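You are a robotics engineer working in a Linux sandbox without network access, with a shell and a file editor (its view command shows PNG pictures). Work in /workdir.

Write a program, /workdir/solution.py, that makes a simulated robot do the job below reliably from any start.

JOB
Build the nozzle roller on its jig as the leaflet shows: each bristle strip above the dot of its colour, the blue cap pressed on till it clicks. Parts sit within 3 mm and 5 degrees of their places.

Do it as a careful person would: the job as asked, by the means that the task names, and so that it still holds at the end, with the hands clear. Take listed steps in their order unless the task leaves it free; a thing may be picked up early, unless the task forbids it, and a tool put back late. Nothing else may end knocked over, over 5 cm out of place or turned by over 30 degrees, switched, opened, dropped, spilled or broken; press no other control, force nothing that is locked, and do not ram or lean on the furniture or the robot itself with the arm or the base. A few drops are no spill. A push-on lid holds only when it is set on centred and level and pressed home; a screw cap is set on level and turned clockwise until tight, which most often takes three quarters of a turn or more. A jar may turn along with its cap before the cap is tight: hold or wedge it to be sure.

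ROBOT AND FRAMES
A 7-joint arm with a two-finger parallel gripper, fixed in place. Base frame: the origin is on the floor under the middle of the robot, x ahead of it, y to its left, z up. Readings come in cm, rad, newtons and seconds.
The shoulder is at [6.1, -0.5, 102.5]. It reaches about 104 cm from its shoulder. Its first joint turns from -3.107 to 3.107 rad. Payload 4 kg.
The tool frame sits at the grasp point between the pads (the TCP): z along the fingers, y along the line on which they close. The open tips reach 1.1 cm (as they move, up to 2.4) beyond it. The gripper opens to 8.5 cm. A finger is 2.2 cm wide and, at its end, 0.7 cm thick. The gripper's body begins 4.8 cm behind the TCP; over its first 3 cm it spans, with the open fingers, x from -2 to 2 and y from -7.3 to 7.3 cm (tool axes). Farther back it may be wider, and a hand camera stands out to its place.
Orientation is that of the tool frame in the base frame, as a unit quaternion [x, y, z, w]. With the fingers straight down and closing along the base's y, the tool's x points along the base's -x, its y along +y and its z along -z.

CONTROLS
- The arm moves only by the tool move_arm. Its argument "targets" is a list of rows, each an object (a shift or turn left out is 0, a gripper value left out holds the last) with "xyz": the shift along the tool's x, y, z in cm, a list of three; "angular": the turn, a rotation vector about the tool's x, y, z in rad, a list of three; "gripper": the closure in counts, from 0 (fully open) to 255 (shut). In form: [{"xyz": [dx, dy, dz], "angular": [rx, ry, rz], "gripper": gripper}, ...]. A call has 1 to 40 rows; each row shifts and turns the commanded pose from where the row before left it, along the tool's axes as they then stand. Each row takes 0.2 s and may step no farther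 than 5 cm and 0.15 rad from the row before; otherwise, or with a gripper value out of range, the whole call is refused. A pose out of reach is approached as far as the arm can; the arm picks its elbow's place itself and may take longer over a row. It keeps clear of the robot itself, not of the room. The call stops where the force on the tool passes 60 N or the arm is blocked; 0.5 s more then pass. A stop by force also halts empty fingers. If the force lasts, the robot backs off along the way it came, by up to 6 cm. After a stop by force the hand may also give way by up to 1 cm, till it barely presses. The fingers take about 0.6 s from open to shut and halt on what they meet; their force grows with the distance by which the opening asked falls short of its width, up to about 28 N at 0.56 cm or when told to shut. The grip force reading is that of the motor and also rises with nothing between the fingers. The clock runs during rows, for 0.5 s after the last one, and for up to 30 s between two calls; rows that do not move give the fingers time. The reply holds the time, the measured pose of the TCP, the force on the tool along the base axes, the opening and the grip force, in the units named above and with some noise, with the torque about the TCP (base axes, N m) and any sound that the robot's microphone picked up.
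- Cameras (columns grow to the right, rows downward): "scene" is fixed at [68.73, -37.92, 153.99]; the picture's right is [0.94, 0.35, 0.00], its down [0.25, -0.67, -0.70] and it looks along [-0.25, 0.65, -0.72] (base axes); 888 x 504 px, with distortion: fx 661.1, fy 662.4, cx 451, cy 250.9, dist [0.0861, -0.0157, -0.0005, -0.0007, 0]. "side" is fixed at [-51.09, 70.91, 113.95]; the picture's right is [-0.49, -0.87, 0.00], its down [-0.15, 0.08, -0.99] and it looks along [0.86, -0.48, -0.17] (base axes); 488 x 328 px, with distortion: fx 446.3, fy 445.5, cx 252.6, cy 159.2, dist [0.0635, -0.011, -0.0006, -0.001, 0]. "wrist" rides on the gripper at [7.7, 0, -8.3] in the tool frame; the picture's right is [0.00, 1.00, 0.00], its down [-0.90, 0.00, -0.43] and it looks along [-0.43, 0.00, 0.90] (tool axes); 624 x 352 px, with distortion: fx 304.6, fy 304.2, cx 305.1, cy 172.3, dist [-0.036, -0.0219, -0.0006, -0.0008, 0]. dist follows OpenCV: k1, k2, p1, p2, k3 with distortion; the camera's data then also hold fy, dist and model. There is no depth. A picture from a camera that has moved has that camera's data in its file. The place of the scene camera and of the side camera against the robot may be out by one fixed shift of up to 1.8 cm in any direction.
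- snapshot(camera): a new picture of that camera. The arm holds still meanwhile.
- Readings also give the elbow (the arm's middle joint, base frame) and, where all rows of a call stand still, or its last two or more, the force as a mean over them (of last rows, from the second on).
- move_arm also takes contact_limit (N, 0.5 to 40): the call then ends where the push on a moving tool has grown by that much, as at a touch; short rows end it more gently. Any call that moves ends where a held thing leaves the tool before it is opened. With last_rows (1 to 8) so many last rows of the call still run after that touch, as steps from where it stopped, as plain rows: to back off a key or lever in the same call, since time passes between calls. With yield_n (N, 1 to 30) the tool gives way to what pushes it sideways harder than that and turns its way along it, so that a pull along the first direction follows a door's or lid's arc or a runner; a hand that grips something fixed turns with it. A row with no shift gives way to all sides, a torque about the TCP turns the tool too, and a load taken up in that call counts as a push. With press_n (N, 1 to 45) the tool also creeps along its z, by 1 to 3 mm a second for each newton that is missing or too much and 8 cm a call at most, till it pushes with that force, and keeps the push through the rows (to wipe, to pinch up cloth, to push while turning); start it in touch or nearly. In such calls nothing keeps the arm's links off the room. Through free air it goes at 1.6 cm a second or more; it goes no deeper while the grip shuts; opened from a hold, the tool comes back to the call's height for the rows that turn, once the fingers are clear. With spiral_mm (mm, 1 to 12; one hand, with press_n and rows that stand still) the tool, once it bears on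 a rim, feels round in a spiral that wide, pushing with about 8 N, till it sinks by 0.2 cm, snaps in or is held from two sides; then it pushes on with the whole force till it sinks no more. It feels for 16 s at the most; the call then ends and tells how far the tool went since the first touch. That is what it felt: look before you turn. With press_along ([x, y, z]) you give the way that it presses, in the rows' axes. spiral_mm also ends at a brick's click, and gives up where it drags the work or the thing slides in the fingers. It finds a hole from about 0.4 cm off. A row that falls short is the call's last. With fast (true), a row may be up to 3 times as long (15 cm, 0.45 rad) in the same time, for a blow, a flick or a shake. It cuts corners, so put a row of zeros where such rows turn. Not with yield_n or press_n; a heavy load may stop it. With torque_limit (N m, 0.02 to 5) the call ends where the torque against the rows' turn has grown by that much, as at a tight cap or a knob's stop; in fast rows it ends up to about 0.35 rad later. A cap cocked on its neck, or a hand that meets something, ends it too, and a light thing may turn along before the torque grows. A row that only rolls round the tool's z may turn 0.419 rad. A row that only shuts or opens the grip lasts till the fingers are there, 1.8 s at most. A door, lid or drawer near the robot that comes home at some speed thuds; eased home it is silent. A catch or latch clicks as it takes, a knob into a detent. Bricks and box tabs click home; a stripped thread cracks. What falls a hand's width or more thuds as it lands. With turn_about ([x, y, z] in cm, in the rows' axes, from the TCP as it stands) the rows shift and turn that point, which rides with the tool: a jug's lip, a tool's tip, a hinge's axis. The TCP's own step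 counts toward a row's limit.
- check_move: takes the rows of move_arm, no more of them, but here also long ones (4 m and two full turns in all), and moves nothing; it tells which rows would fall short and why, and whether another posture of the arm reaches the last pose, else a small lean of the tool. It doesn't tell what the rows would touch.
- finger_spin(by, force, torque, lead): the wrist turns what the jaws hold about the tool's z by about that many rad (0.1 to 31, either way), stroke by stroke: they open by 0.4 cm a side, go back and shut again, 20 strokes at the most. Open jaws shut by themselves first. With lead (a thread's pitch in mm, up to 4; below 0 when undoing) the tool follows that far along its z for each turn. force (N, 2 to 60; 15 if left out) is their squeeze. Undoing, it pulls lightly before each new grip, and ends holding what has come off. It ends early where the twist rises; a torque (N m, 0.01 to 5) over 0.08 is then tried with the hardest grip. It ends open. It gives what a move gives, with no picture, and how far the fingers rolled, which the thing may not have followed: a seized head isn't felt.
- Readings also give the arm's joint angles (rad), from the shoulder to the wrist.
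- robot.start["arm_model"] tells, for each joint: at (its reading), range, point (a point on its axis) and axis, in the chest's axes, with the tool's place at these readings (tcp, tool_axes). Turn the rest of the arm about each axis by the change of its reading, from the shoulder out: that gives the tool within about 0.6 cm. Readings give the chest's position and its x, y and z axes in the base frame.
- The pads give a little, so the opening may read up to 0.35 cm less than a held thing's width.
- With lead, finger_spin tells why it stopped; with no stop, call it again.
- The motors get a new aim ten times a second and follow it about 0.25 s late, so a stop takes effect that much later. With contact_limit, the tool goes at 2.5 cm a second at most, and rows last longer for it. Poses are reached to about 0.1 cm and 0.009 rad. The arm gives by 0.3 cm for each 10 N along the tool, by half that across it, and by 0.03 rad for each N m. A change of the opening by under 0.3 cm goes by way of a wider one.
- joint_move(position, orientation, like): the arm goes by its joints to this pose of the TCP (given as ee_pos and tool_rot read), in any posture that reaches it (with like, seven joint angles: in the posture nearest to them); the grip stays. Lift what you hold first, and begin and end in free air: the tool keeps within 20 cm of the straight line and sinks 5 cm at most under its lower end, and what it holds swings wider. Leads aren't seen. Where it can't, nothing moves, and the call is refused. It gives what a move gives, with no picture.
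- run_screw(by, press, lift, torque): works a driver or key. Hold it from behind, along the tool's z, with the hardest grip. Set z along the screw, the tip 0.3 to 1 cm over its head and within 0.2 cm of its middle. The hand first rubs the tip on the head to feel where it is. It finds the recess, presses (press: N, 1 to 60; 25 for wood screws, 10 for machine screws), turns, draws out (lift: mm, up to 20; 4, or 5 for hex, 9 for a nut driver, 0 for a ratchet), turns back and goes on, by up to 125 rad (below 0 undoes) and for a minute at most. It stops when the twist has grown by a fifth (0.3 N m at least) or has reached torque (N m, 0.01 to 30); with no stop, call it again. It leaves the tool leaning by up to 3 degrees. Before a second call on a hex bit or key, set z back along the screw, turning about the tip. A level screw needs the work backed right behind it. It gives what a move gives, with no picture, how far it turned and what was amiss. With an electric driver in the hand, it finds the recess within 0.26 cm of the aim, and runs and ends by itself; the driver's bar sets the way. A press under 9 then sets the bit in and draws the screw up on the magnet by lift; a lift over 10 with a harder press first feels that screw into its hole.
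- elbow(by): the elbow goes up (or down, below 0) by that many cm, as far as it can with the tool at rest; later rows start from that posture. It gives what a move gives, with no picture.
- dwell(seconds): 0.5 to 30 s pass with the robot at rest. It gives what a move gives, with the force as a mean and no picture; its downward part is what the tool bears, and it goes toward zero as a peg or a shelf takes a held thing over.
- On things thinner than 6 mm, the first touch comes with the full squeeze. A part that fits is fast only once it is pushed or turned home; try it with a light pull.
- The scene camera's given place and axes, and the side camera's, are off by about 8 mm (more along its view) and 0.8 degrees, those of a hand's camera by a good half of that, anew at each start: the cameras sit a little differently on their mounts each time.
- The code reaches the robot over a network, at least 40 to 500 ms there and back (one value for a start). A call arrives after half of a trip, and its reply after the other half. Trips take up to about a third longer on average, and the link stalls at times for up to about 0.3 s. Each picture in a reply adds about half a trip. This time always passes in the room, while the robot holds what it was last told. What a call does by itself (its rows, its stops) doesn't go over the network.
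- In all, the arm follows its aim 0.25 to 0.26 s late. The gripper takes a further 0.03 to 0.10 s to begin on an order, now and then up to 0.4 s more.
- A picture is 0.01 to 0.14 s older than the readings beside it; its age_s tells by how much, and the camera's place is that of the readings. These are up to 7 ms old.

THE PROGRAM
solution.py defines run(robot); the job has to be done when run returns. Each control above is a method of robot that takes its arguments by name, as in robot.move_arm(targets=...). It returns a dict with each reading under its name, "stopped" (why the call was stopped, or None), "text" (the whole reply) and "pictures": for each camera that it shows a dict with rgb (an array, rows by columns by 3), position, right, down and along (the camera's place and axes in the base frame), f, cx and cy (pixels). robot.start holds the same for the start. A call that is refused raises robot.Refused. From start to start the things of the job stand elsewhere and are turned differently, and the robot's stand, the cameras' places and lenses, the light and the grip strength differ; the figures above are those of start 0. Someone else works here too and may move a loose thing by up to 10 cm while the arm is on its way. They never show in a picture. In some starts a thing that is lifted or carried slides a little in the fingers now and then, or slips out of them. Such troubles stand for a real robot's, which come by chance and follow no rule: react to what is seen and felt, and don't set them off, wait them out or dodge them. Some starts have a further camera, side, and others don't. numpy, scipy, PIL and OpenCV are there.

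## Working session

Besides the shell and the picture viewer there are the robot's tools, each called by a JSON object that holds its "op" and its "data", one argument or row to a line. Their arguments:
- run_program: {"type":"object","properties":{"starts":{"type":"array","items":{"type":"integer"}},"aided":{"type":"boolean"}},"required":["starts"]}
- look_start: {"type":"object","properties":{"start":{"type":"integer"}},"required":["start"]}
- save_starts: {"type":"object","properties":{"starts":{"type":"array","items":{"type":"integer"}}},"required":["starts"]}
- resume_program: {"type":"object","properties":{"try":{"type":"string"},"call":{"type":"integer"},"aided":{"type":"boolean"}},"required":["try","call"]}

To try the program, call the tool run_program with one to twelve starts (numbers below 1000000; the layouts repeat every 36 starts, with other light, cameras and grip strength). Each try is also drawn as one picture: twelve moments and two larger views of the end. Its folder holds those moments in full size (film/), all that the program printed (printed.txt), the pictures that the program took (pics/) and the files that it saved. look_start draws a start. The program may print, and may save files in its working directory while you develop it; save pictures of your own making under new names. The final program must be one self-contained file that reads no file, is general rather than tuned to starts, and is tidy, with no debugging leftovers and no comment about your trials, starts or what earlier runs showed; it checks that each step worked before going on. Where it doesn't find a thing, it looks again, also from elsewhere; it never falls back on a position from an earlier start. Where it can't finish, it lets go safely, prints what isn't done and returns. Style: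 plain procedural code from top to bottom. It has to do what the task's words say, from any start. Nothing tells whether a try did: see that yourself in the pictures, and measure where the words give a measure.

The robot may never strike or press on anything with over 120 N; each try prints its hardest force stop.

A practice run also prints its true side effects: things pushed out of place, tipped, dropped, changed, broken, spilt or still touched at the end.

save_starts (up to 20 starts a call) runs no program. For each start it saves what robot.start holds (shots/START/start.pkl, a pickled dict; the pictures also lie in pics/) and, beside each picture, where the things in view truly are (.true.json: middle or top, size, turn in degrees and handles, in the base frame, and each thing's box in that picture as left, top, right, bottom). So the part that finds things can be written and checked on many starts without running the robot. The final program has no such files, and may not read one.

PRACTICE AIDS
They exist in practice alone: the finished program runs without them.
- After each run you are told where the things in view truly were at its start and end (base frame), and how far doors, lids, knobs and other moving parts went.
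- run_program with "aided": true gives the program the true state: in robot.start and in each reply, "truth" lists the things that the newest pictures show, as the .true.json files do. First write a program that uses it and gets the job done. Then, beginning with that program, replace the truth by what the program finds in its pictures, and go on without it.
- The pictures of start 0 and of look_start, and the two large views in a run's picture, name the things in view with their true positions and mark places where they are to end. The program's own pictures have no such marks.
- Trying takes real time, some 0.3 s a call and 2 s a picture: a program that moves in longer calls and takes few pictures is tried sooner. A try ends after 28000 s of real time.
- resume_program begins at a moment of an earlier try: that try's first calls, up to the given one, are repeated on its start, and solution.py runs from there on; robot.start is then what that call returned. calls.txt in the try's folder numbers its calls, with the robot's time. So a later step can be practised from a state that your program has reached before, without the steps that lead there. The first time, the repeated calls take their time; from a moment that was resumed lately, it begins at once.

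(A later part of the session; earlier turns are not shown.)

```bash
cd /workdir && cat src/40_room* src/50_move*
```

```text
# ---------------------------------------------------------------- room for the hand

def on_bench(points):
    """From the jig's frame (origin on the bench under the core, y toward the rack) to the base frame."""
    return np.asarray(points, float) @ job["axes"].T + job["origin"]


def in_jig(points):
    return (points - job["origin"]) @ job["axes"]


def block(middle, top, half=(0.0, 0.0), radius=0.0, slope=0.0, skew=0.0):
    """An obstacle in the jig's frame: a rectangle with a rounded margin, sheared along x with height and with y."""
    return {"middle": np.array([middle[0], middle[1], 0.0]), "half": np.array(half, float), "radius": radius,
            "top": top, "shear": np.array([[1, 0, 0], [skew, 1, 0], [slope, 0, 1]])}


def block_corners(thing):
    corners = lattice((-1, 1), (-1, 1), (0, 1)) * [*thing["half"], thing["top"]]
    return on_bench((corners[:, None] + circle(thing["radius"], 0, 12)[0]).reshape(-1, 3) @ thing["shear"] + thing["middle"])


def fingertip(opening):
    """How far the fingertips reach beyond the TCP."""
    return 2.42 - 5.715 * (1 - np.sqrt(1 - ((opening / 2 - 0.52) / 5.715) ** 2))


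def box_points(low, high, spacing=1.0):
    counts = np.maximum(np.ceil((np.array(high) - low) / spacing).astype(int) + 1, 2)
    points = lattice(*[np.linspace(a, b, n) for a, b, n in zip(low, high, counts)])
    return points[np.any(np.isclose(points, low) | np.isclose(points, high), 1)]


def finger_pieces(opening):
    """Point sets, in the tool frame, of the convex pieces of both fingers."""
    tip, inner = fingertip(opening), opening / 2
    pieces = [box_points([-1.1, inner, tip - 0.7], [1.1, inner + 0.75, tip]),
              box_points([-1.1, inner, tip - 3.8], [1.1, inner + 1.4, tip - 0.7]),
              box_points([-1.6, inner, tip - 5.5], [1.6, inner + 3.0, tip - 3.8]),
              box_points([-2.0, inner, tip - 7.0], [2.0, min(inner + 4.6, 7.4), tip - 5.5], 1.5)]
    return pieces + [piece * [1, -1, 1] for piece in pieces]


def hand_points(opening):
    span = 6.3 + 0.13 * opening
    body = [box_points([-2.0, -span, -9.5], [2.0, span, fingertip(opening) - 7.0], 1.6),
            box_points([-5.6, -2.0, -12.0], [-3.2, 2.0, -8.2], 1.5),
            box_points([3.6, -1.7, -12.5], [9.8, 1.7, -8.2], 1.5),
            box_points([3.0, -4.7, -16.6], [7.9, 4.7, -13.7], 1.7)]
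    wrist = [circle(3.9 if back < 21 else 5.0, -back, 20)[0] for back in np.arange(10, 35, 1.5)]
    return np.vstack(finger_pieces(opening) + body + wrist)


def distances(points, without=()):
    """Distance of each point (jig frame) from the nearest known obstacle."""
    x, y, z = np.moveaxis(points, -1, 0)
    least = np.inf
    for name, thing in job["blocks"].items():
        if name not in without:
            along, (skew, slope) = y - thing["middle"][1], thing["shear"][1:, 0]
            wide = np.abs(x - thing["middle"][0] - skew * along - slope * z) - thing["half"][0]
            long = np.abs(along) - thing["half"][1]
            least = np.minimum(least, past_corner(past_corner(wide, long) - thing["radius"], z - thing["top"]))
    return least


def past_corner(a, b):
    """Signed distance from a square corner, given those from its two sides."""
    return np.sqrt(np.maximum(a, 0) ** 2 + np.maximum(b, 0) ** 2) + np.minimum(np.maximum(a, b), 0)


def gap(pose, body, without=(), bench=True):
    """Least distance between the body's points (tool frame) at this pose and the known obstacles."""
    points = in_jig(placed(body, pose))
    return min(np.min(distances(points, without)), points[:, 2].min() if bench else np.inf)


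def resting(points):
    """The points (jig frame) let down onto the bench, the plate or the rack."""
    tops = [thing["top"] * np.all(np.abs(points - thing["middle"])[..., :2] < thing["half"], -1)
            for thing in (job["blocks"]["plate"], job["blocks"]["rack"])]
    return points * [1, 1, 0] + np.max(tops, 0)[..., None] * UP


def over_bench(points, margin):
    """Which of these points (jig frame) lie so far inside the bench's front edge and its near end."""
    return np.all(points[..., :2] > job["bench"] + margin, -1)


def measure_arm(start):
    model = start["arm_model"]
    joints = np.array(model["point"], float)
    job["shoulder"] = np.append(joints[0, :2], joints[1, 2]) + start["chest position"]
    job["links"] = [np.linalg.norm(a - b) for a, b in
                    ((joints[1], joints[3]), (joints[3], joints[5]), (joints[5], model["tcp"]))]
    job["wrist bend"] = model["range"][5][1]


def arm_shape(pose):
    """The wrist's distance from the shoulder and the forearm's direction in the tool frame, with the elbow up."""
    upper, fore, hand = job["links"]
    stretch = pose[0] - hand * pose[1][:, 2] - job["shoulder"]
    length = np.linalg.norm(stretch)
    dip = np.arccos(np.clip((length ** 2 + fore ** 2 - upper ** 2) / (2 * length * fore), -1, 1))
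    slope = np.arcsin(stretch[2] / length) - dip
    return length, (np.cos(slope) * toward(bearing_of(stretch)) + np.sin(slope) * UP) @ pose[1]


def spare_reach(pose):
    """How far the pose lies inside the arm's comfortable reach."""
    length, forearm = arm_shape(pose)
    bend = np.arccos(np.clip(forearm[2], -1, 1))
    return min(sum(job["links"][:2]) - 1.2 - length, length - 28, 30 * (job["wrist bend"] - 0.06 - bend))


def azimuth(position):
    return bearing_of(position - job["shoulder"])


def wrist_roll(pose):
    """The last joint's angle at this pose with the elbow straight up, if the tool does not lean sideways."""
    return wrap(bearing_of(pose[1][:, 1]) + np.pi / 2 - azimuth(pose[0]))


def strain(pose):
    """How awkward a pose is for the arm: near the end of its reach or of the wrist's roll, or with the wrist straight."""
    forearm, roll = arm_shape(pose)[1], wrist_roll(pose)
    twist = wrap(bearing_of(forearm) - roll)
    excess = [1 - spare_reach(pose), 4 * (max(abs(roll), abs(roll + twist)) - 2.6), 5 * (0.45 - np.hypot(*forearm[:2])),
              2 * (abs(twist) - 1.2)]
    return np.maximum(excess, 0).sum()


def crowding(pose, body):
    """The cost of coming down to this pose: the arm's strain, and how near the hand gets to other things."""
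    points = in_jig(placed(body, pose))
    room = distances(points + 0.3 * UP).min()
    if room < 0.15 or points[:, 2].min() < -0.25:
        return np.inf
    return strain(pose) + 3 * max(0.8 - room, 0)


# ---------------------------------------------------------------- moving

def send(rows, **options):
    """Runs the rows and tells whether they ran to their end."""
    for first in range(0, len(rows), 40):
        job["reply"] = job["robot"].move_arm(targets=rows[first:first + 40], **options)
        job["heard"] += " " + str(job["reply"].get("heard", ""))
        if job["reply"]["stopped"]:
            return False
    return True


def tool_pose():
    return np.array(job["reply"]["ee_pos"], float), Rotation.from_quat(job["reply"]["tool_rot"]).as_matrix()


def opening():
    return float(np.clip(job["reply"]["grip_width"], 0, 8.5))


def set_opening(width):
    job["taken"] = None
    send([{"gripper": int(np.clip(round(255 - 30 * width), 0, 255))}, {}])


def poses_between(start, goal, step, swing=0.0):
    """Poses after start up to goal; swing is the part of the turn that goes about the vertical."""
    rest = turn_of(start[1].T @ turn(-swing * UP) @ goal[1])
    count = np.ceil(max(np.linalg.norm(goal[0] - start[0]) / step, (abs(swing) + np.linalg.norm(rest)) / 0.13, 1))
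    return [(start[0] + share * (goal[0] - start[0]), turn(share * swing * UP) @ start[1] @ turn(share * rest))
            for share in np.arange(1, count + 1) / count]


def poses_along(corners):
    return [pose for a, b in itertools.pairwise(corners) if np.any(a[0] != b[0]) for pose in poses_between(a, b, 2.0)]


def rows_along(poses):
    rows = []
    for before, after in zip([tool_pose()] + poses, poses):
        for a, b in itertools.pairwise([before] + poses_between(before, after, 4.5)):
            rows.append({"xyz": (a[1].T @ (b[0] - a[0])).tolist(), "angular": turn_of(a[1].T @ b[1]).tolist()})
    return rows


def shift(by, step=3.0, rest=0, **options):
    """Moves straight by this vector of the base frame without turning."""
    count = int(np.ceil(max(np.linalg.norm(by) / step, 1)))
    return send([{"xyz": (tool_pose()[1].T @ by / count).tolist()}] * count + [{}] * rest, **options)


def within_reach(pose):
    position = pose[0]
    for _ in range(40):
        if spare_reach((position, pose[1])) > -0.4 or arm_shape((position, pose[1]))[0] < 32:
            break
        position = position - 0.5 * toward(azimuth(position))
    return position, pose[1]


def route(goal, body):
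    """The lowest clear way to the goal: up, across and down, never turning the last joint through its stop.

    Where the hand has no room to turn, the way across bends away from the wall.
    """
    start = tool_pose()
    roll = job["reply"]["joint angles"][6]
    roll += wrap(wrist_roll(start) - roll)
    swing = wrist_roll(goal) - roll + wrap(azimuth(goal[0]) - azimuth(start[0]))
    margins = min(gap(start, body) - 0.2, 1.8), 1.8, min(gap(goal, body) - 0.2, 1.8)
    if np.linalg.norm(goal[0] - start[0]) < 8 and abs(swing) < 0.3:
        margins = [min(margins)] * 3
    best = -np.inf, None
    for bend, height in itertools.product((0, 6), (0, 8, 14, 19, 23, 26, 29, 32, 35, 39, 44)):
        level = job["origin"][2] + height
        above = [raised(pose, max(level - pose[0][2], 0)) for pose in (start, goal)]
        turning = [(pose[0] - bend * job["axes"][:, 0], pose[1]) for pose in above]
        legs = [poses_along([start, above[0], turning[0]]), poses_between(*turning, 2.5, swing),
                poses_along([turning[1], above[1], goal])]
        legs = [[within_reach(pose) for pose in leg] for leg in legs]
        spare = min(gap(pose, body) - margin for leg, margin in zip(legs, margins) for pose in leg)
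        if spare > best[0] + 0.1:
            best = spare, sum(legs, [])
        if best[0] > -0.1:
            break
    need(best[0] > -1.4, "there is no clear way for the hand")
    return best[1]


def travel(goal, carried=np.zeros((0, 3))):
    """Goes to the pose by a clear way and comes to rest; tells whether it got there."""
    body = np.vstack([hand_points(opening()), carried])
    for _ in range(4):
        ran = send(rows_along(route(goal, body)) + [{}] * 3)
        if len(carried) and opening() < 0.2:
            return False
        position, axes = tool_pose()
        if ran and np.linalg.norm(position - goal[0]) < 0.4 and np.linalg.norm(turn_of(axes.T @ goal[1])) < 0.02:
            return True
    return False


def where(point):
    """The place of this point of the tool frame."""
    return placed(point, tool_pose())


def lower(point, height, step, limit):
    """Lowers this point of the tool frame to the height; tells whether it got there without a touch."""
    drop = where(point)[2] - height
    return drop <= 0 or shift(-drop * UP, step, contact_limit=limit)


def home_in(point, target, steps, limit):
    """Steps this point down onto the target, averaging out the arm's jitter; tells whether nothing was touched."""
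    for done in range(steps):
        shares = np.array([1 / (done + 1), 1 / (done + 1), 1 / (steps - done)])
        if not shift((target - where(point)) * shares, 0.3, rest=1, contact_limit=limit):
            return False
    return True


def slide_down(point, height, step):
    """Slides a guided part down to this height, easing whatever pushes it sideways."""
    for limit in (6, 9, 12):
        lower(point, height - 0.4, step, limit)
        note("slid", where(point)[2] - height, job["reply"]["ft_force"], opening())
        if where(point)[2] < height + 0.3 or opening() < 0.2:
            return
        shift(0.03 * np.array(job["reply"]["ft_force"]) * [1, 1, 0] + 0.1 * UP, rest=1)


def rise_to(height):
    """Goes straight up until the TCP is this high over the bench."""
    for _ in range(3):
        short = job["origin"][2] + height - where(ORIGIN)[2]
        if short > 0.3:
            shift(short * UP, 1.5, rest=2)


def put_back():
    """Sets a part that is still in the fingers down where it was taken."""
    if job["taken"] and opening() > 0.2:
        pose, carried = job["taken"]
        if travel(raised(pose, RACK_TOP + 1.5), carried):
            lower(ORIGIN, pose[0][2], 0.3, 5)
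        set_opening(opening() + 1.4)


def withdraw(width):
    """Opens the fingers and draws them back along their length."""
    set_opening(width)
    shift(3 * (UP - tool_pose()[1][:, 2]), 1.0)


def grasp(goal, width):
    """Comes down to this pose with the fingers so far apart and shuts them; tells whether they hold something."""
    set_opening(width)
    arrived = travel(raised(goal, 4))
    if arrived and not home_in(ORIGIN, goal[0], 3, 3):
        shift(0.15 * UP, rest=1)
    if arrived and where(ORIGIN)[2] < goal[0][2] + 0.45:
        send([{"gripper": 255}, {}, {}])
    note("gripped fallen", opening(), job["reply"]["ft_force"], where(ORIGIN) - goal[0], job["reply"]["joint angles"])
    if opening() < 0.25 or job["reply"]["grasp_force"] < 8:
        withdraw(width)
        return False
    return True


def spare_places():
    """Places (jig frame) near the jig that lie well inside the bench's edges."""
    places = lattice(np.arange(-17, 5, 2), np.arange(-15, 22, 3), [0])
    return places[over_bench(places, 5.5)]


def stand_on_bench(carried, axes):
    """Lowers what is carried onto a clear part of the bench, the tool tilted like these axes; tells whether it touched."""
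    hand = hand_points(opening() + 1.6)
    foot = np.append((carried @ axes.T).mean(0)[:2], (np.vstack([hand, carried]) @ axes.T)[:, 2].min()) @ axes
    options = []
    for place, turned in itertools.product(spare_places(), turn(np.radians(np.arange(0, 360, 30))[:, None] * UP) @ axes):
        goal = on_bench(place) - turned @ foot, turned
        options.append((strain(goal) + max(7 - distances(place), 0) + 0.05 * np.linalg.norm(goal[0] - where(ORIGIN))
                        + 0.2 * np.linalg.norm(turn_of(tool_pose()[1].T @ turned)), goal))
    options = sorted(options, key=lambda option: option[0])[:200]
    cost, goal = min(((cost + crowding(goal, hand), goal) for cost, goal in options), key=lambda option: option[0], default=(np.inf, None))
    need(cost < np.inf, "there is no clear place on the bench")
    note("! stand", cost, in_jig(goal[0]))
    return travel(raised(goal, 2.5), carried) and not lower(ORIGIN, goal[0][2] - 0.8, 0.2, 2.5)


def pushing_poses(place, direction):
    """Poses with the shut fingertips just over this place that leave the hand much room to go in this direction."""
    hand, spread = hand_points(0), np.array([0.75, 0.75, np.pi, 0.7])
    choices = job["dice"].uniform(-spread, spread, (4000, 4))
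    for stride, scatter in ((14, 0.1), (5, 0.05), (2, 0.0)):
        turns = turn(choices[:, :3] * [1, 1, 0]) @ turn(choices[:, :3] * UP) @ hand_down(0.0)
        tips = place + np.outer(choices[:, 3], np.cross(UP, direction)) + np.outer(0.15 + abs(turns[:, 2]) @ [1.1, 0.75, 0], UP)
        poses = list(zip(tips - fingertip(0) * turns[:, :, 2], turns))
        points = np.array([placed(hand[::stride], pose) for pose in poses])
        rooms = [np.minimum(distances(later), later[..., 2] + 0.3).min(1)
                 for later in (in_jig(points + way * direction) for way in (0, 4, 8))]
        costs = np.linalg.norm(choices * [1, 1, 0, 1], axis=1) - [3, 1.5, 0.5] @ np.minimum(rooms, 0.5)
        best = np.argsort(costs + [strain(pose) / 2 for pose in poses])[:120]
        choices = np.repeat(choices[best], 5, 0) + job["dice"].normal(0, scatter, (600, 4))
    return [poses[index] for index in best]


def longest_push(body, direction):
    """How many cm the hand can go on behind these points to push them in this direction, and the pose it starts from."""
    slides = in_jig(body + 0.3 * UP + np.arange(13)[:, None, None] * direction)
    room = np.minimum(distances(slides).min(1), np.min(slides[..., :2] - job["bench"], (1, 2)) - 4)
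    free = np.argmin(np.append(room > min(room[0], 0) - 0.2, False))
    rear = body[body @ direction < np.min(body @ direction) + 0.6]
    behind = np.append(rear.mean(0)[:2], max(rear[:, 2].min(), job["origin"][2])) - 2 * direction
    hand, best = hand_points(0), (0, None)
    for pose in pushing_poses(behind, direction) if free > 2 else []:
        costs = (crowding((pose[0] + way * direction, pose[1]), hand) for way in range(free + 1))
        length = len(list(itertools.takewhile(lambda cost: cost < 3.5, costs))) - 1
        best = max(best, (length, pose), key=lambda option: option[0])
    return best


def push_clear(body, directions, awkwardness):
    """Pushes a part that leaves no room to grip it in one of these directions; tells whether there was room for that.

    awkwardness rates the part's place after a shift.
    """
    throng = on_bench(job["blocks"]["rack"]["middle"] / 2)
    best = np.inf, None, None
    for direction in directions:
        length, pose = longest_push(body, direction)
        if length > 1:
            slide = (length - 1) * direction
            room = np.minimum(distances(in_jig(body + slide) + UP), 5).mean()
            cost = awkwardness(slide) - 2 * room - 0.3 * np.linalg.norm(body.mean(0) + slide - throng) + 3 * pose[1][2, 2]
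            note("way", direction @ job["axes"], length, cost)
            best = min(best, (cost, pose, length * direction), key=lambda option: option[0])
    _, pose, stroke = best
    if pose is None:
        note("! no push")
        return False
    note("! push", best[0], in_jig(pose[0]), stroke @ job["axes"], pose[1][:, 2] @ job["axes"])
    set_opening(0)
    job["blocks"]["pushed"] = block(in_jig(pose[0]), in_jig(body)[:, 2].max(), radius=1)
    arrived = travel(raised(pose, 3))
    if arrived:
        if not home_in(ORIGIN, pose[0], 3, 3):
            shift(0.1 * UP, rest=1)
        shift(stroke, 0.5, contact_limit=6)
        note("! pushed", (where(ORIGIN) - pose[0]) @ job["axes"], job["reply"]["ft_force"])
        shift(-0.5 * unit(stroke))
    del job["blocks"]["pushed"]
    job["jostled"] = True
    shift(3 * UP, 1.0)
    return arrived


def heading_now():
    return bearing_of(tool_pose()[1][:, 1]) - np.pi / 2


def hover(place, heading, width):
    """Brings the fingertips, this far apart, close over the place; tells whether they got there without a touch."""
    tip = fingertip(width) * UP
    rise_to(in_jig(place)[2] + tip[2] + 2)
    set_opening(width)
    leaning = [turn(-lean * toward(azimuth(place) + np.pi / 2)) @ hand_down(heading) for lean in np.arange(0, 0.5, 0.05)]
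    pose = max(((place + 2 * UP - axes @ tip, axes) for axes in leaning), key=lambda pose: min(spare_reach(pose), -0.3))
    need(travel(pose), "the hand did not get to the jig")
    return lower(tip, place[2] + 0.6, 0.3, 5) and home_in(tip, place + 0.4 * UP, 1, 4)


def feel_top(place, heading, width=0.0):
    """Lowers the fingertips onto the place; returns how far above it they touch (-1 for no touch)."""
    tip = fingertip(width) * UP
    if hover(place, heading, width) and lower(tip, place[2] - 0.6, 0.1, 3):
        return -1.0
    note("felt", where(tip) - place, job["reply"]["ft_force"])
    return where(tip)[2] - place[2]


def raw_picture():
    cam = camera_of(job["robot"].snapshot(camera="wrist")["pictures"]["wrist"])
    if "balance" not in job:
        job["balance"] = colour_balance(cam["rgb"])
    position, axes = tool_pose()
    fingers = sum(outline_mask(cam, piece @ axes.T + position) for piece in finger_pieces(opening()))
    return dict(cam, rgb=cam["rgb"] * job["balance"], pose=(position, axes),
                free=cv2.dilate(fingers, np.ones((15, 15), np.uint8)) == 0)


def picture():
    return remounted(raw_picture(), job["mount"])


def view_pose(target, distance, axes):
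    """The pose with these tool axes at which the camera looks at the target from this far."""
    along = np.array([-np.sin(CAMERA_TIP), 0, np.cos(CAMERA_TIP)])
    return target - axes @ (CAMERA_PLACE + distance * along), axes


def go_look(target, distance, heading, pitch):
    """Takes the camera to the possible view of the target that is nearest to the one asked for."""
    body = hand_points(opening())
    changes = lattice(np.radians(np.arange(-180, 180, 15)), np.radians(np.arange(-30, 21, 5)), (0, 4, 8, 14))
    tries = 0
    for aside, steeper, farther in sorted(changes, key=lambda c: abs(c[0]) + 2.5 * abs(c[1]) + 0.06 * c[2]):
        pose = view_pose(target, distance + farther, hand_down(heading + aside, np.pi / 2 - CAMERA_TIP - pitch - steeper))
        if spare_reach(pose) > 0.5 and abs(wrist_roll(pose)) < 2.8 and gap(pose, body) > 2.5:
            tries += 1
            if travel(pose) or tries == 3:
                return
    need(False, "there is no view that the arm can take")
```

```bash
cd /workdir && cat src/60_survey*
```

```text
# ---------------------------------------------------------------- finding the jig and its surroundings

def core_guesses(cam):
    """(score, place) of the purple patches that look like the core standing on its dark plate."""
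    labels, patches = blobs(cv2.blur(colour_map(cam, "purple"), (3, 3)), 25)
    light = cam["rgb"].mean(2)
    guesses = []
    for _, middle, _ in sorted(patches, key=lambda patch: -patch[2])[:12]:
        place = point_at_height(cam, middle, BENCH_HEIGHT + (CORE_FOOT + CORE_TOP) / 2) * [1, 1, 0] + BENCH_HEIGHT * UP
        if np.linalg.norm(place - job["shoulder"]) < 105:
            body = outline_mask(cam, place + np.vstack([circle(CORE_RADIUS, z, 12)[0] for z in (CORE_FOOT, CORE_TOP)]))
            purple = np.isin(labels, np.setdiff1d(labels[body > 0], [0]))
            match = np.sum(purple & (body > 0)) / max(np.sum(purple | (body > 0)), 1)
            plate = sample(light, project(cam, place + circle(4.2, PLATE_TOP, 24)[0]))
            guesses.append((match * np.mean(plate < 0.55 * np.percentile(light, 75)), place))
    return [guess for guess in guesses if guess[0] > 0.2]


def take_ready_pose(direction):
    """Brings the hand high over the floor in this direction, with the elbow up and the joints mid-range."""
    side = np.sign(job["reply"]["joint angles"][6]) or 1.0
    pose = job["shoulder"] + 34 * toward(direction) + 11 * UP, hand_down(direction + np.pi + 2.2 * side, 0.15)
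    try:
        job["reply"] = job["robot"].joint_move(
            position=pose[0].tolist(), orientation=Rotation.from_matrix(pose[1]).as_quat().tolist(),
            like=[float(direction), 0.1, 0.0, 1.5, 0.0, 1.4, float(2.2 * side)])
        send([{}] * 2)
    except job["robot"].Refused:
        travel(pose)


def dot_patches(cam, colour, height):
    """(pixel, place) of the patches of this colour that have a dot's size and a dark surround."""
    light = cam["rgb"].mean(2)
    found = []
    for _, middle, area in blobs(colour_map(cam, colour), 20)[1]:
        place = point_at_height(cam, middle, height)
        whole = cv2.contourArea(project(cam, place + circle(DOT_RADIUS, 0, 24)[0]).astype(np.float32))
        surround = np.median(sample(light, project(cam, place + circle(1.25, 0, 16)[0])))
        if 0.5 * whole < area < 2.1 * whole and surround < 0.6 * np.percentile(light, 75):
            found.append((middle, place))
    return found


def jig_from_dots(cam, near):
    """Middle of the jig's plate and the direction of its yellow dots, or None."""
    dots = {colour: [place for _, place in dot_patches(cam, colour, BENCH_HEIGHT + PLATE_TOP)
                     if np.linalg.norm(place - near) < 16] for colour in ("yellow", "green")}
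    for colour, other, quarter in (("yellow", "green", 0), ("green", "yellow", np.pi / 2)):
        for a, b in itertools.combinations(dots[colour], 2):
            middle, across = (a + b) / 2, np.cross(UP, b - a) / 2
            third = any(np.linalg.norm(place - middle - side * across) < 0.8 for place in dots[other] for side in (-1, 1))
            if third and abs(np.linalg.norm(b - a) - 2 * DOT_CIRCLE) < 0.9:
                return middle - PLATE_TOP * UP, bearing_of(b - a) + quarter
    return None


def spot_jig(cams):
    """Looks from above at each likely core in these pictures until the jig's dots show."""
    guesses = sorted((guess for cam in cams for guess in core_guesses(cam)), key=lambda guess: -guess[0])
    for _, place in guesses[:4]:
        job.update(origin=place, axes=np.eye(3), blocks={"all": block((0, 0), LEAFLET_TOP - 1, radius=60)})
        take_ready_pose(azimuth(place))
        for aside in (0.6, -0.6):
            go_look(place, 47, azimuth(place) - aside * np.sign(job["reply"]["joint angles"][6]), np.radians(72))
            cam = raw_picture()
            found = jig_from_dots(cam, place)
            if found:
                job.update(origin=found[0], axes=turn((found[1] - np.pi / 2) * UP))
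                return cam
    return None


def find_jig():
    job.update(origin=BENCH_HEIGHT * UP, axes=np.eye(3), blocks={})
    fixed = [name for name in job["robot"].start["pictures"] if name != "wrist"]

    def balanced(shot):
        cam = camera_of(shot)
        return dict(cam, rgb=cam["rgb"] * colour_balance(cam["rgb"]))

    cam = spot_jig([balanced(shot) for shot in job["robot"].start["pictures"].values()])
    for direction in (0.0, 0.9, -0.9, 1.8, -1.8):
        if cam is None:
            take_ready_pose(direction)
            cam = spot_jig([balanced(job["robot"].snapshot(camera=name)["pictures"][name]) for name in fixed + ["wrist"]])
    need(cam is not None, "the jig was not found")
    return cam


def jig_outline():
    """Edge points and tangents of the dots and of the core's top, in the jig's frame."""
    dot = circle(DOT_RADIUS, PLATE_TOP, 16)
    arc = np.radians(np.linspace(16, 74, 8))
    quarter = [(dot[0] + [DOT_CIRCLE, 0, 0], dot[1]),
               (CORE_RADIUS * toward(arc) + CORE_TOP * UP, toward(arc + np.pi / 2)),
               segment((SLOT_FLOOR, -0.3, CORE_TOP), (SLOT_FLOOR, 0.3, CORE_TOP), 4)]
    for side in (-1, 1):
        quarter.append(segment((1.06, side * SLOT_HALF, CORE_TOP), (1.16, side * SLOT_HALF, CORE_TOP), 2))
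        quarter.append(segment((1.45, side * NECK_HALF, CORE_TOP), (1.6, side * NECK_HALF, CORE_TOP), 2))
    points, tangents = joined(quarter)
    return joined([(points @ turn(k * np.pi / 2 * UP).T, tangents @ turn(k * np.pi / 2 * UP).T) for k in range(4)])


def fit_jig(cams, height, doubt):
    """Fits the jig's pose and the camera's mount to the pictures and to a bench height; tells whether they agree."""
    values = np.concatenate([job["mount"], job["origin"], [bearing_of(job["axes"][:, 0])]])

    def in_base(points, values):
        return points @ turn(values[9] * UP).T + values[6:9]

    def mount_misfit(values):
        return 0.2 * np.append(values[:6] / [0.4, 0.4, 0.4, 0.008, 0.008, 0.008], np.full(20, (values[8] - height) / doubt))

    matches = []
    for cam in cams:
        for k, colour in enumerate(("green", "yellow") * 2):
            dot = DOT_CIRCLE * toward(k * np.pi / 2) + PLATE_TOP * UP
            matches += [(cam, dot, pixel) for pixel, place in dot_patches(cam, colour, values[8] + PLATE_TOP)
                        if np.linalg.norm(place - in_base(dot, values)) < 2.8]
    if len(matches) < 8:
        return False
    values = least_squares(lambda v: np.concatenate(
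        [project(remounted(cam, v), in_base(dot, v)) - pixel for cam, dot, pixel in matches] + [2 * mount_misfit(v)]),
        values, loss="soft_l1", f_scale=0.5).x

    points, tangents = jig_outline()
    low, rim = points[:, 2] < CORE_FOOT, np.isclose(np.hypot(*points[:, :2].T), CORE_RADIUS)
    core = np.vstack([circle(CORE_RADIUS + 0.3, z, 20)[0] for z in (PLATE_TOP, CORE_TOP)])
    shaft = np.vstack([circle(SHAFT_RADIUS + 0.15, z, 12)[0] for z in (CORE_TOP, SHAFT_TOP)])
    for reach in (3.5, 2.0, 1.5):
        seen = []
        for raw in cams:
            cam, world = remounted(raw, values), in_base(points, values)
            edges, normals, contrast = nearest_edges(cam, world, tangents @ turn(values[9] * UP).T, reach)
            pixels = project(cam, world)
            hidden = np.where(low, sample(outline_mask(cam, in_base(core, values)), pixels),
                              sample(outline_mask(cam, in_base(shaft, values)), pixels))
            facing = np.sum((world - values[6:9])[:, :2] * (cam["position"] - world)[:, :2], 1) > 0
            good = (contrast > 15) & (hidden < 0.1) & ~(rim & facing) & (sample(cam["free"], pixels) > 0.9)
            seen.append((raw, points[good], edges[good], normals[good]))
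        fit = least_squares(lambda v: np.concatenate(
            [np.sum((project(remounted(raw, v), in_base(model, v)) - edges) * normals, 1)
             for raw, model, edges, normals in seen] + [mount_misfit(v)]), values, loss="cauchy", f_scale=0.3)
        values = fit.x
    note("jig", len(fit.fun), np.median(np.abs(fit.fun)), values)
    if len(fit.fun) < 250 or np.median(np.abs(fit.fun)) > 0.45:
        return False
    job.update(mount=values[:6], origin=values[6:9], axes=turn(values[9] * UP))
    return True


def calibrate(first):
    """Walks the camera round the core and returns its pictures once jig and mount are fitted."""
    job["blocks"] = {"core": block((0, 0), SHAFT_TOP, radius=2.5), "near": block((0, 0), RACK_STRIP_TOP + 2, radius=40)}
    top = job["origin"] + CORE_TOP * UP
    direction = azimuth(top)
    cams = [first]
    rolls = -np.sign(job["reply"]["joint angles"][6]) * np.array([-2.5, -1.7, -0.8, 0.0, 0.8, 1.7, 2.5])
    for distance in (19, 22):
        for roll in rolls:
            lean = 0.3 if abs(roll) > 2 else 0.18
            pose = view_pose(top, distance, turn(-lean * toward(direction + np.pi / 2)) @ hand_down(direction + np.pi + roll))
            if spare_reach(pose) > 0 and travel(pose):
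                cams.append(raw_picture())
        if fit_jig(cams, BENCH_HEIGHT, 10):
            higher = feel_top(job["origin"] + SHAFT_TOP * UP, heading_now())
            rise_to(SHAFT_TOP + 8)
            if higher > -1 and fit_jig(cams, job["origin"][2] + higher, 0.03):
                return [remounted(cam, job["mount"]) for cam in cams]
        rolls = rolls[::-1]
    need(False, "the jig could not be measured")


def overview(camera_at):
    """A picture of the bench from high over this place in the jig's frame."""
    place = on_bench([*camera_at, 0])
    side = np.sign(job["reply"]["joint angles"][6])
    go_look(place + 8 * toward(azimuth(place)), 44, azimuth(place) - 0.5 * side, np.radians(78))
    if opening() < 8:
        set_opening(8.5)
    return picture()


def colour_votes(cams, colour, points, hiding):
    """For each point: in how many pictures it has this colour, and in how many these obstacles leave it in view."""
    total, views = 0, 0
    for cam in cams:
        pixels = project(cam, points)
        visible = sample(unhidden(cam, hiding), pixels) > 0.9
        total, views = total + visible * sample(colour_map(cam, colour), pixels), views + visible
    return total, views


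def standing_strips(cams, colour):
    """Places (jig frame) of the upright strips of this colour away from the core, the clearest first."""
    steps = np.arange(-30, 30, 0.25)
    cells = lattice(steps, steps, [0])
    heights = np.linspace(RACK_TOP + 1.5, RACK_STRIP_TOP - 0.5, 5)
    total, views = np.sum(colour_votes(cams, colour, on_bench(cells + heights[:, None, None] * UP), ["core"]), 1)
    score = ndimage.gaussian_filter((total / np.maximum(views, 10)).reshape(len(steps), -1), 0.7).ravel()
    score[np.linalg.norm(cells, axis=1) < 7] = 0
    found = []
    while score.max() > 0.55:
        close = np.linalg.norm(cells - cells[np.argmax(score)], axis=1) < 2.6
        weights = close * np.maximum(score - 0.8 * score.max(), 0)
        found.append(weights @ cells / weights.sum())
        note("strip", colour, score.max(), found[-1])
        score[close] = 0
    return found


def leaflet_blur(cams, mark, skew):
    """How much the pictures disagree about the print on a leaflet that passes through the mark at this skew."""
    sheet = lattice([0], np.arange(-9, 30, 0.25), np.arange(-3.5, 8, 0.25)) @ block(mark, 0, slope=LEAFLET_SLOPE, skew=skew)["shear"]
    prints, weights = [], []
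    for cam in cams:
        pixels, light = project(cam, on_bench(mark + sheet)), np.log(cam["rgb"].mean(2) + 5)
        prints.append(sample(light - cv2.GaussianBlur(light, (0, 0), 6), pixels))
        weights.append(sample(unhidden(cam, ["core", "shaft"]), pixels))
    prints = np.clip(prints, -0.3, 0.3) * weights
    return -np.sum(prints.sum(0) ** 2 - np.sum(prints ** 2, 0))


def find_leaflet(cams):
    """Finds the leaflet by its top view: a blue middle in a red ring on a dark square."""
    slant = unit(np.array([LEAFLET_SLOPE, 0, 1]))
    plane = np.array([slant, [0, 1, 0], [0, 0, 0]]) @ job["axes"].T
    corners = lattice((-2.3, -1.8, 1.8, 2.3), (-2.3, -1.8, 1.8, 2.3), [0]) @ plane
    margin = lattice((-2, 0, 2), (-5, 5), [0]) @ plane
    found = []
    for cam in cams:
        light, red = cam["rgb"].mean(2), cam["rgb"][..., 0] - cam["rgb"][..., 1]
        for _, middle, area in blobs(colour_map(cam, "blue"), 12)[1]:
            place = point_at_height(cam, middle, job["origin"][2] + LEAFLET_MARK[2])
            whole = cv2.contourArea(project(cam, place + circle(0.85, 0, 24)[0] @ plane).astype(np.float32))
            dark, white = (np.median(sample(light, project(cam, place + points))) for points in (corners, margin))
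            ring = np.median(sample(red, project(cam, place + circle(1.05, 0, 16)[0] @ plane)))
            if 0.4 * whole < area < 1.6 * whole and 0 < dark < 0.45 * white and ring > 5:
                found.append(in_jig(place))
    if found:
        mark = np.median(found, 0)
        skew = min(np.arange(-0.15, 0.151, 0.01), key=lambda skew: leaflet_blur(cams, mark, skew))
        x, y = mark[0] - skew * LEAFLET_MARK[1], mark[1] - LEAFLET_MARK[1]
        x -= LEAFLET_MARK[0]
        note("leaflet at", x, y, np.degrees(-skew))
        job["blocks"]["leaflet"] = block((x + 6, y), LEAFLET_TOP, (6, LEAFLET_HALF), 0, LEAFLET_SLOPE, skew)
        job["blocks"].setdefault("wall", block((x + LEAFLET_FOOT + 31, y), 150, (30, 100)))
    return bool(found)


def find_tray(cams):
    steps = np.arange(-45, 45, 0.5)
    cells = lattice(steps, steps, [TRAY_TOP])
    red = np.max([sample(colour_map(cam, "red"), project(cam, on_bench(cells))) for cam in cams], 0)
    labels, patches = blobs(red.reshape(len(steps), -1), 400)
    for label, _, _ in patches:
        inside = cells[ndimage.binary_opening(labels == label, np.ones((11, 11))).ravel(), :2]
        if len(inside):
            low, high = inside.min(0), inside.max(0)
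            for index, side in enumerate(np.vstack([np.eye(2), -np.eye(2)])):
                job["blocks"][f"tray wall {index}"] = block((low + high + side * (high - low)) / 2, TRAY_TOP,
                                                            (1 - abs(side)) * (high - low) / 2, 0.45)
            note("tray", low, high)


def find_bench(cams):
    """Finds the corner (jig frame) between the bench's front edge and its near end."""
    across, along = np.arange(-40, 11, 0.5), np.arange(-40, 30, 0.5)
    plan = lattice(across, along, [0])
    beside = np.abs(np.abs(plan).max(1) - PLATE_HALF - 3) < 2
    shades = np.log1p([sample(cam["rgb"] * cam["free"][..., None], project(cam, on_bench(plan))) for cam in cams])
    known = shades[beside & (shades.min(2) > 0)]
    if len(known) < 50:
        return plan[0, :2]
    off = shades - np.median(known, 0)
    plain = np.any((np.abs(off.mean(2) - 0.15) < 0.45) & (np.ptp(off, axis=2) < 0.09), 0)
    labels = ndimage.label(ndimage.binary_opening(plain.reshape(len(across), -1), np.ones((3, 3))))[0].ravel()
    return plan[beside | np.isin(labels, np.setdiff1d(labels[beside], [0])), :2].min(0)


def survey(cams):
    """Finds the strips, the rack, the leaflet, the tray and the round parts."""
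    job["blocks"].update(core=block((0, 0), CORE_TOP, radius=CORE_RADIUS), plate=block((0, 0), PLATE_TOP, [PLATE_HALF] * 2),
                         shaft=block((0, 0), SHAFT_TOP, radius=SHAFT_RADIUS + 0.6))
    job["dots"] = {"green": bearing_of(job["axes"][:, 0]), "yellow": bearing_of(job["axes"][:, 1])}
    for camera_at in (None, (-14, 12), (-14, -12), (0, 0), (-20, 0)):
        if camera_at is not None:
            cams.append(overview(camera_at))
        strips = {colour: standing_strips(cams, colour)[:2] for colour in ("yellow", "green")}
        places = strips["yellow"] + strips["green"]
        if len(places) == 4:
            quarters = turn(np.round(bearing_of(np.mean(places, 0)) / (np.pi / 2) - 1) * np.pi / 2 * UP)
            job["axes"] = job["axes"] @ quarters
            strips = {colour: [place @ quarters for place in found] for colour, found in strips.items()}
            if find_leaflet(cams):
                break
    places = strips["yellow"] + strips["green"]
    need(len(places) == 4, "the four bristle strips were not found")
    need("leaflet" in job["blocks"], "the leaflet was not found")
    job["strips"] = [(colour, place) for colour in ("yellow", "green") for place in sorted(strips[colour], key=lambda p: p[0])]
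    job["blocks"]["rack"] = block(np.mean(places, 0), RACK_TOP, np.ptp(places, axis=0)[:2] / 2 + 2.7)
    for index, (_, place) in enumerate(job["strips"]):
        job["blocks"][f"strip {index}"] = block(place, RACK_STRIP_TOP, (FOOT_HALF, STRIP_DEPTH / 2 - 0.2), 0.3)
    job["blocks"]["beyond"] = block((0, NEXT_STATION + 30), 9, (60, 30))
    job["blocks"]["tools"] = block((34, NEXT_STATION + 30), LEAFLET_TOP, (30, 30))
    del job["blocks"]["near"]
    cams.append(overview((-8, 15)))
    find_tray(cams[-1:])
    job["bench"] = find_bench(cams)
```

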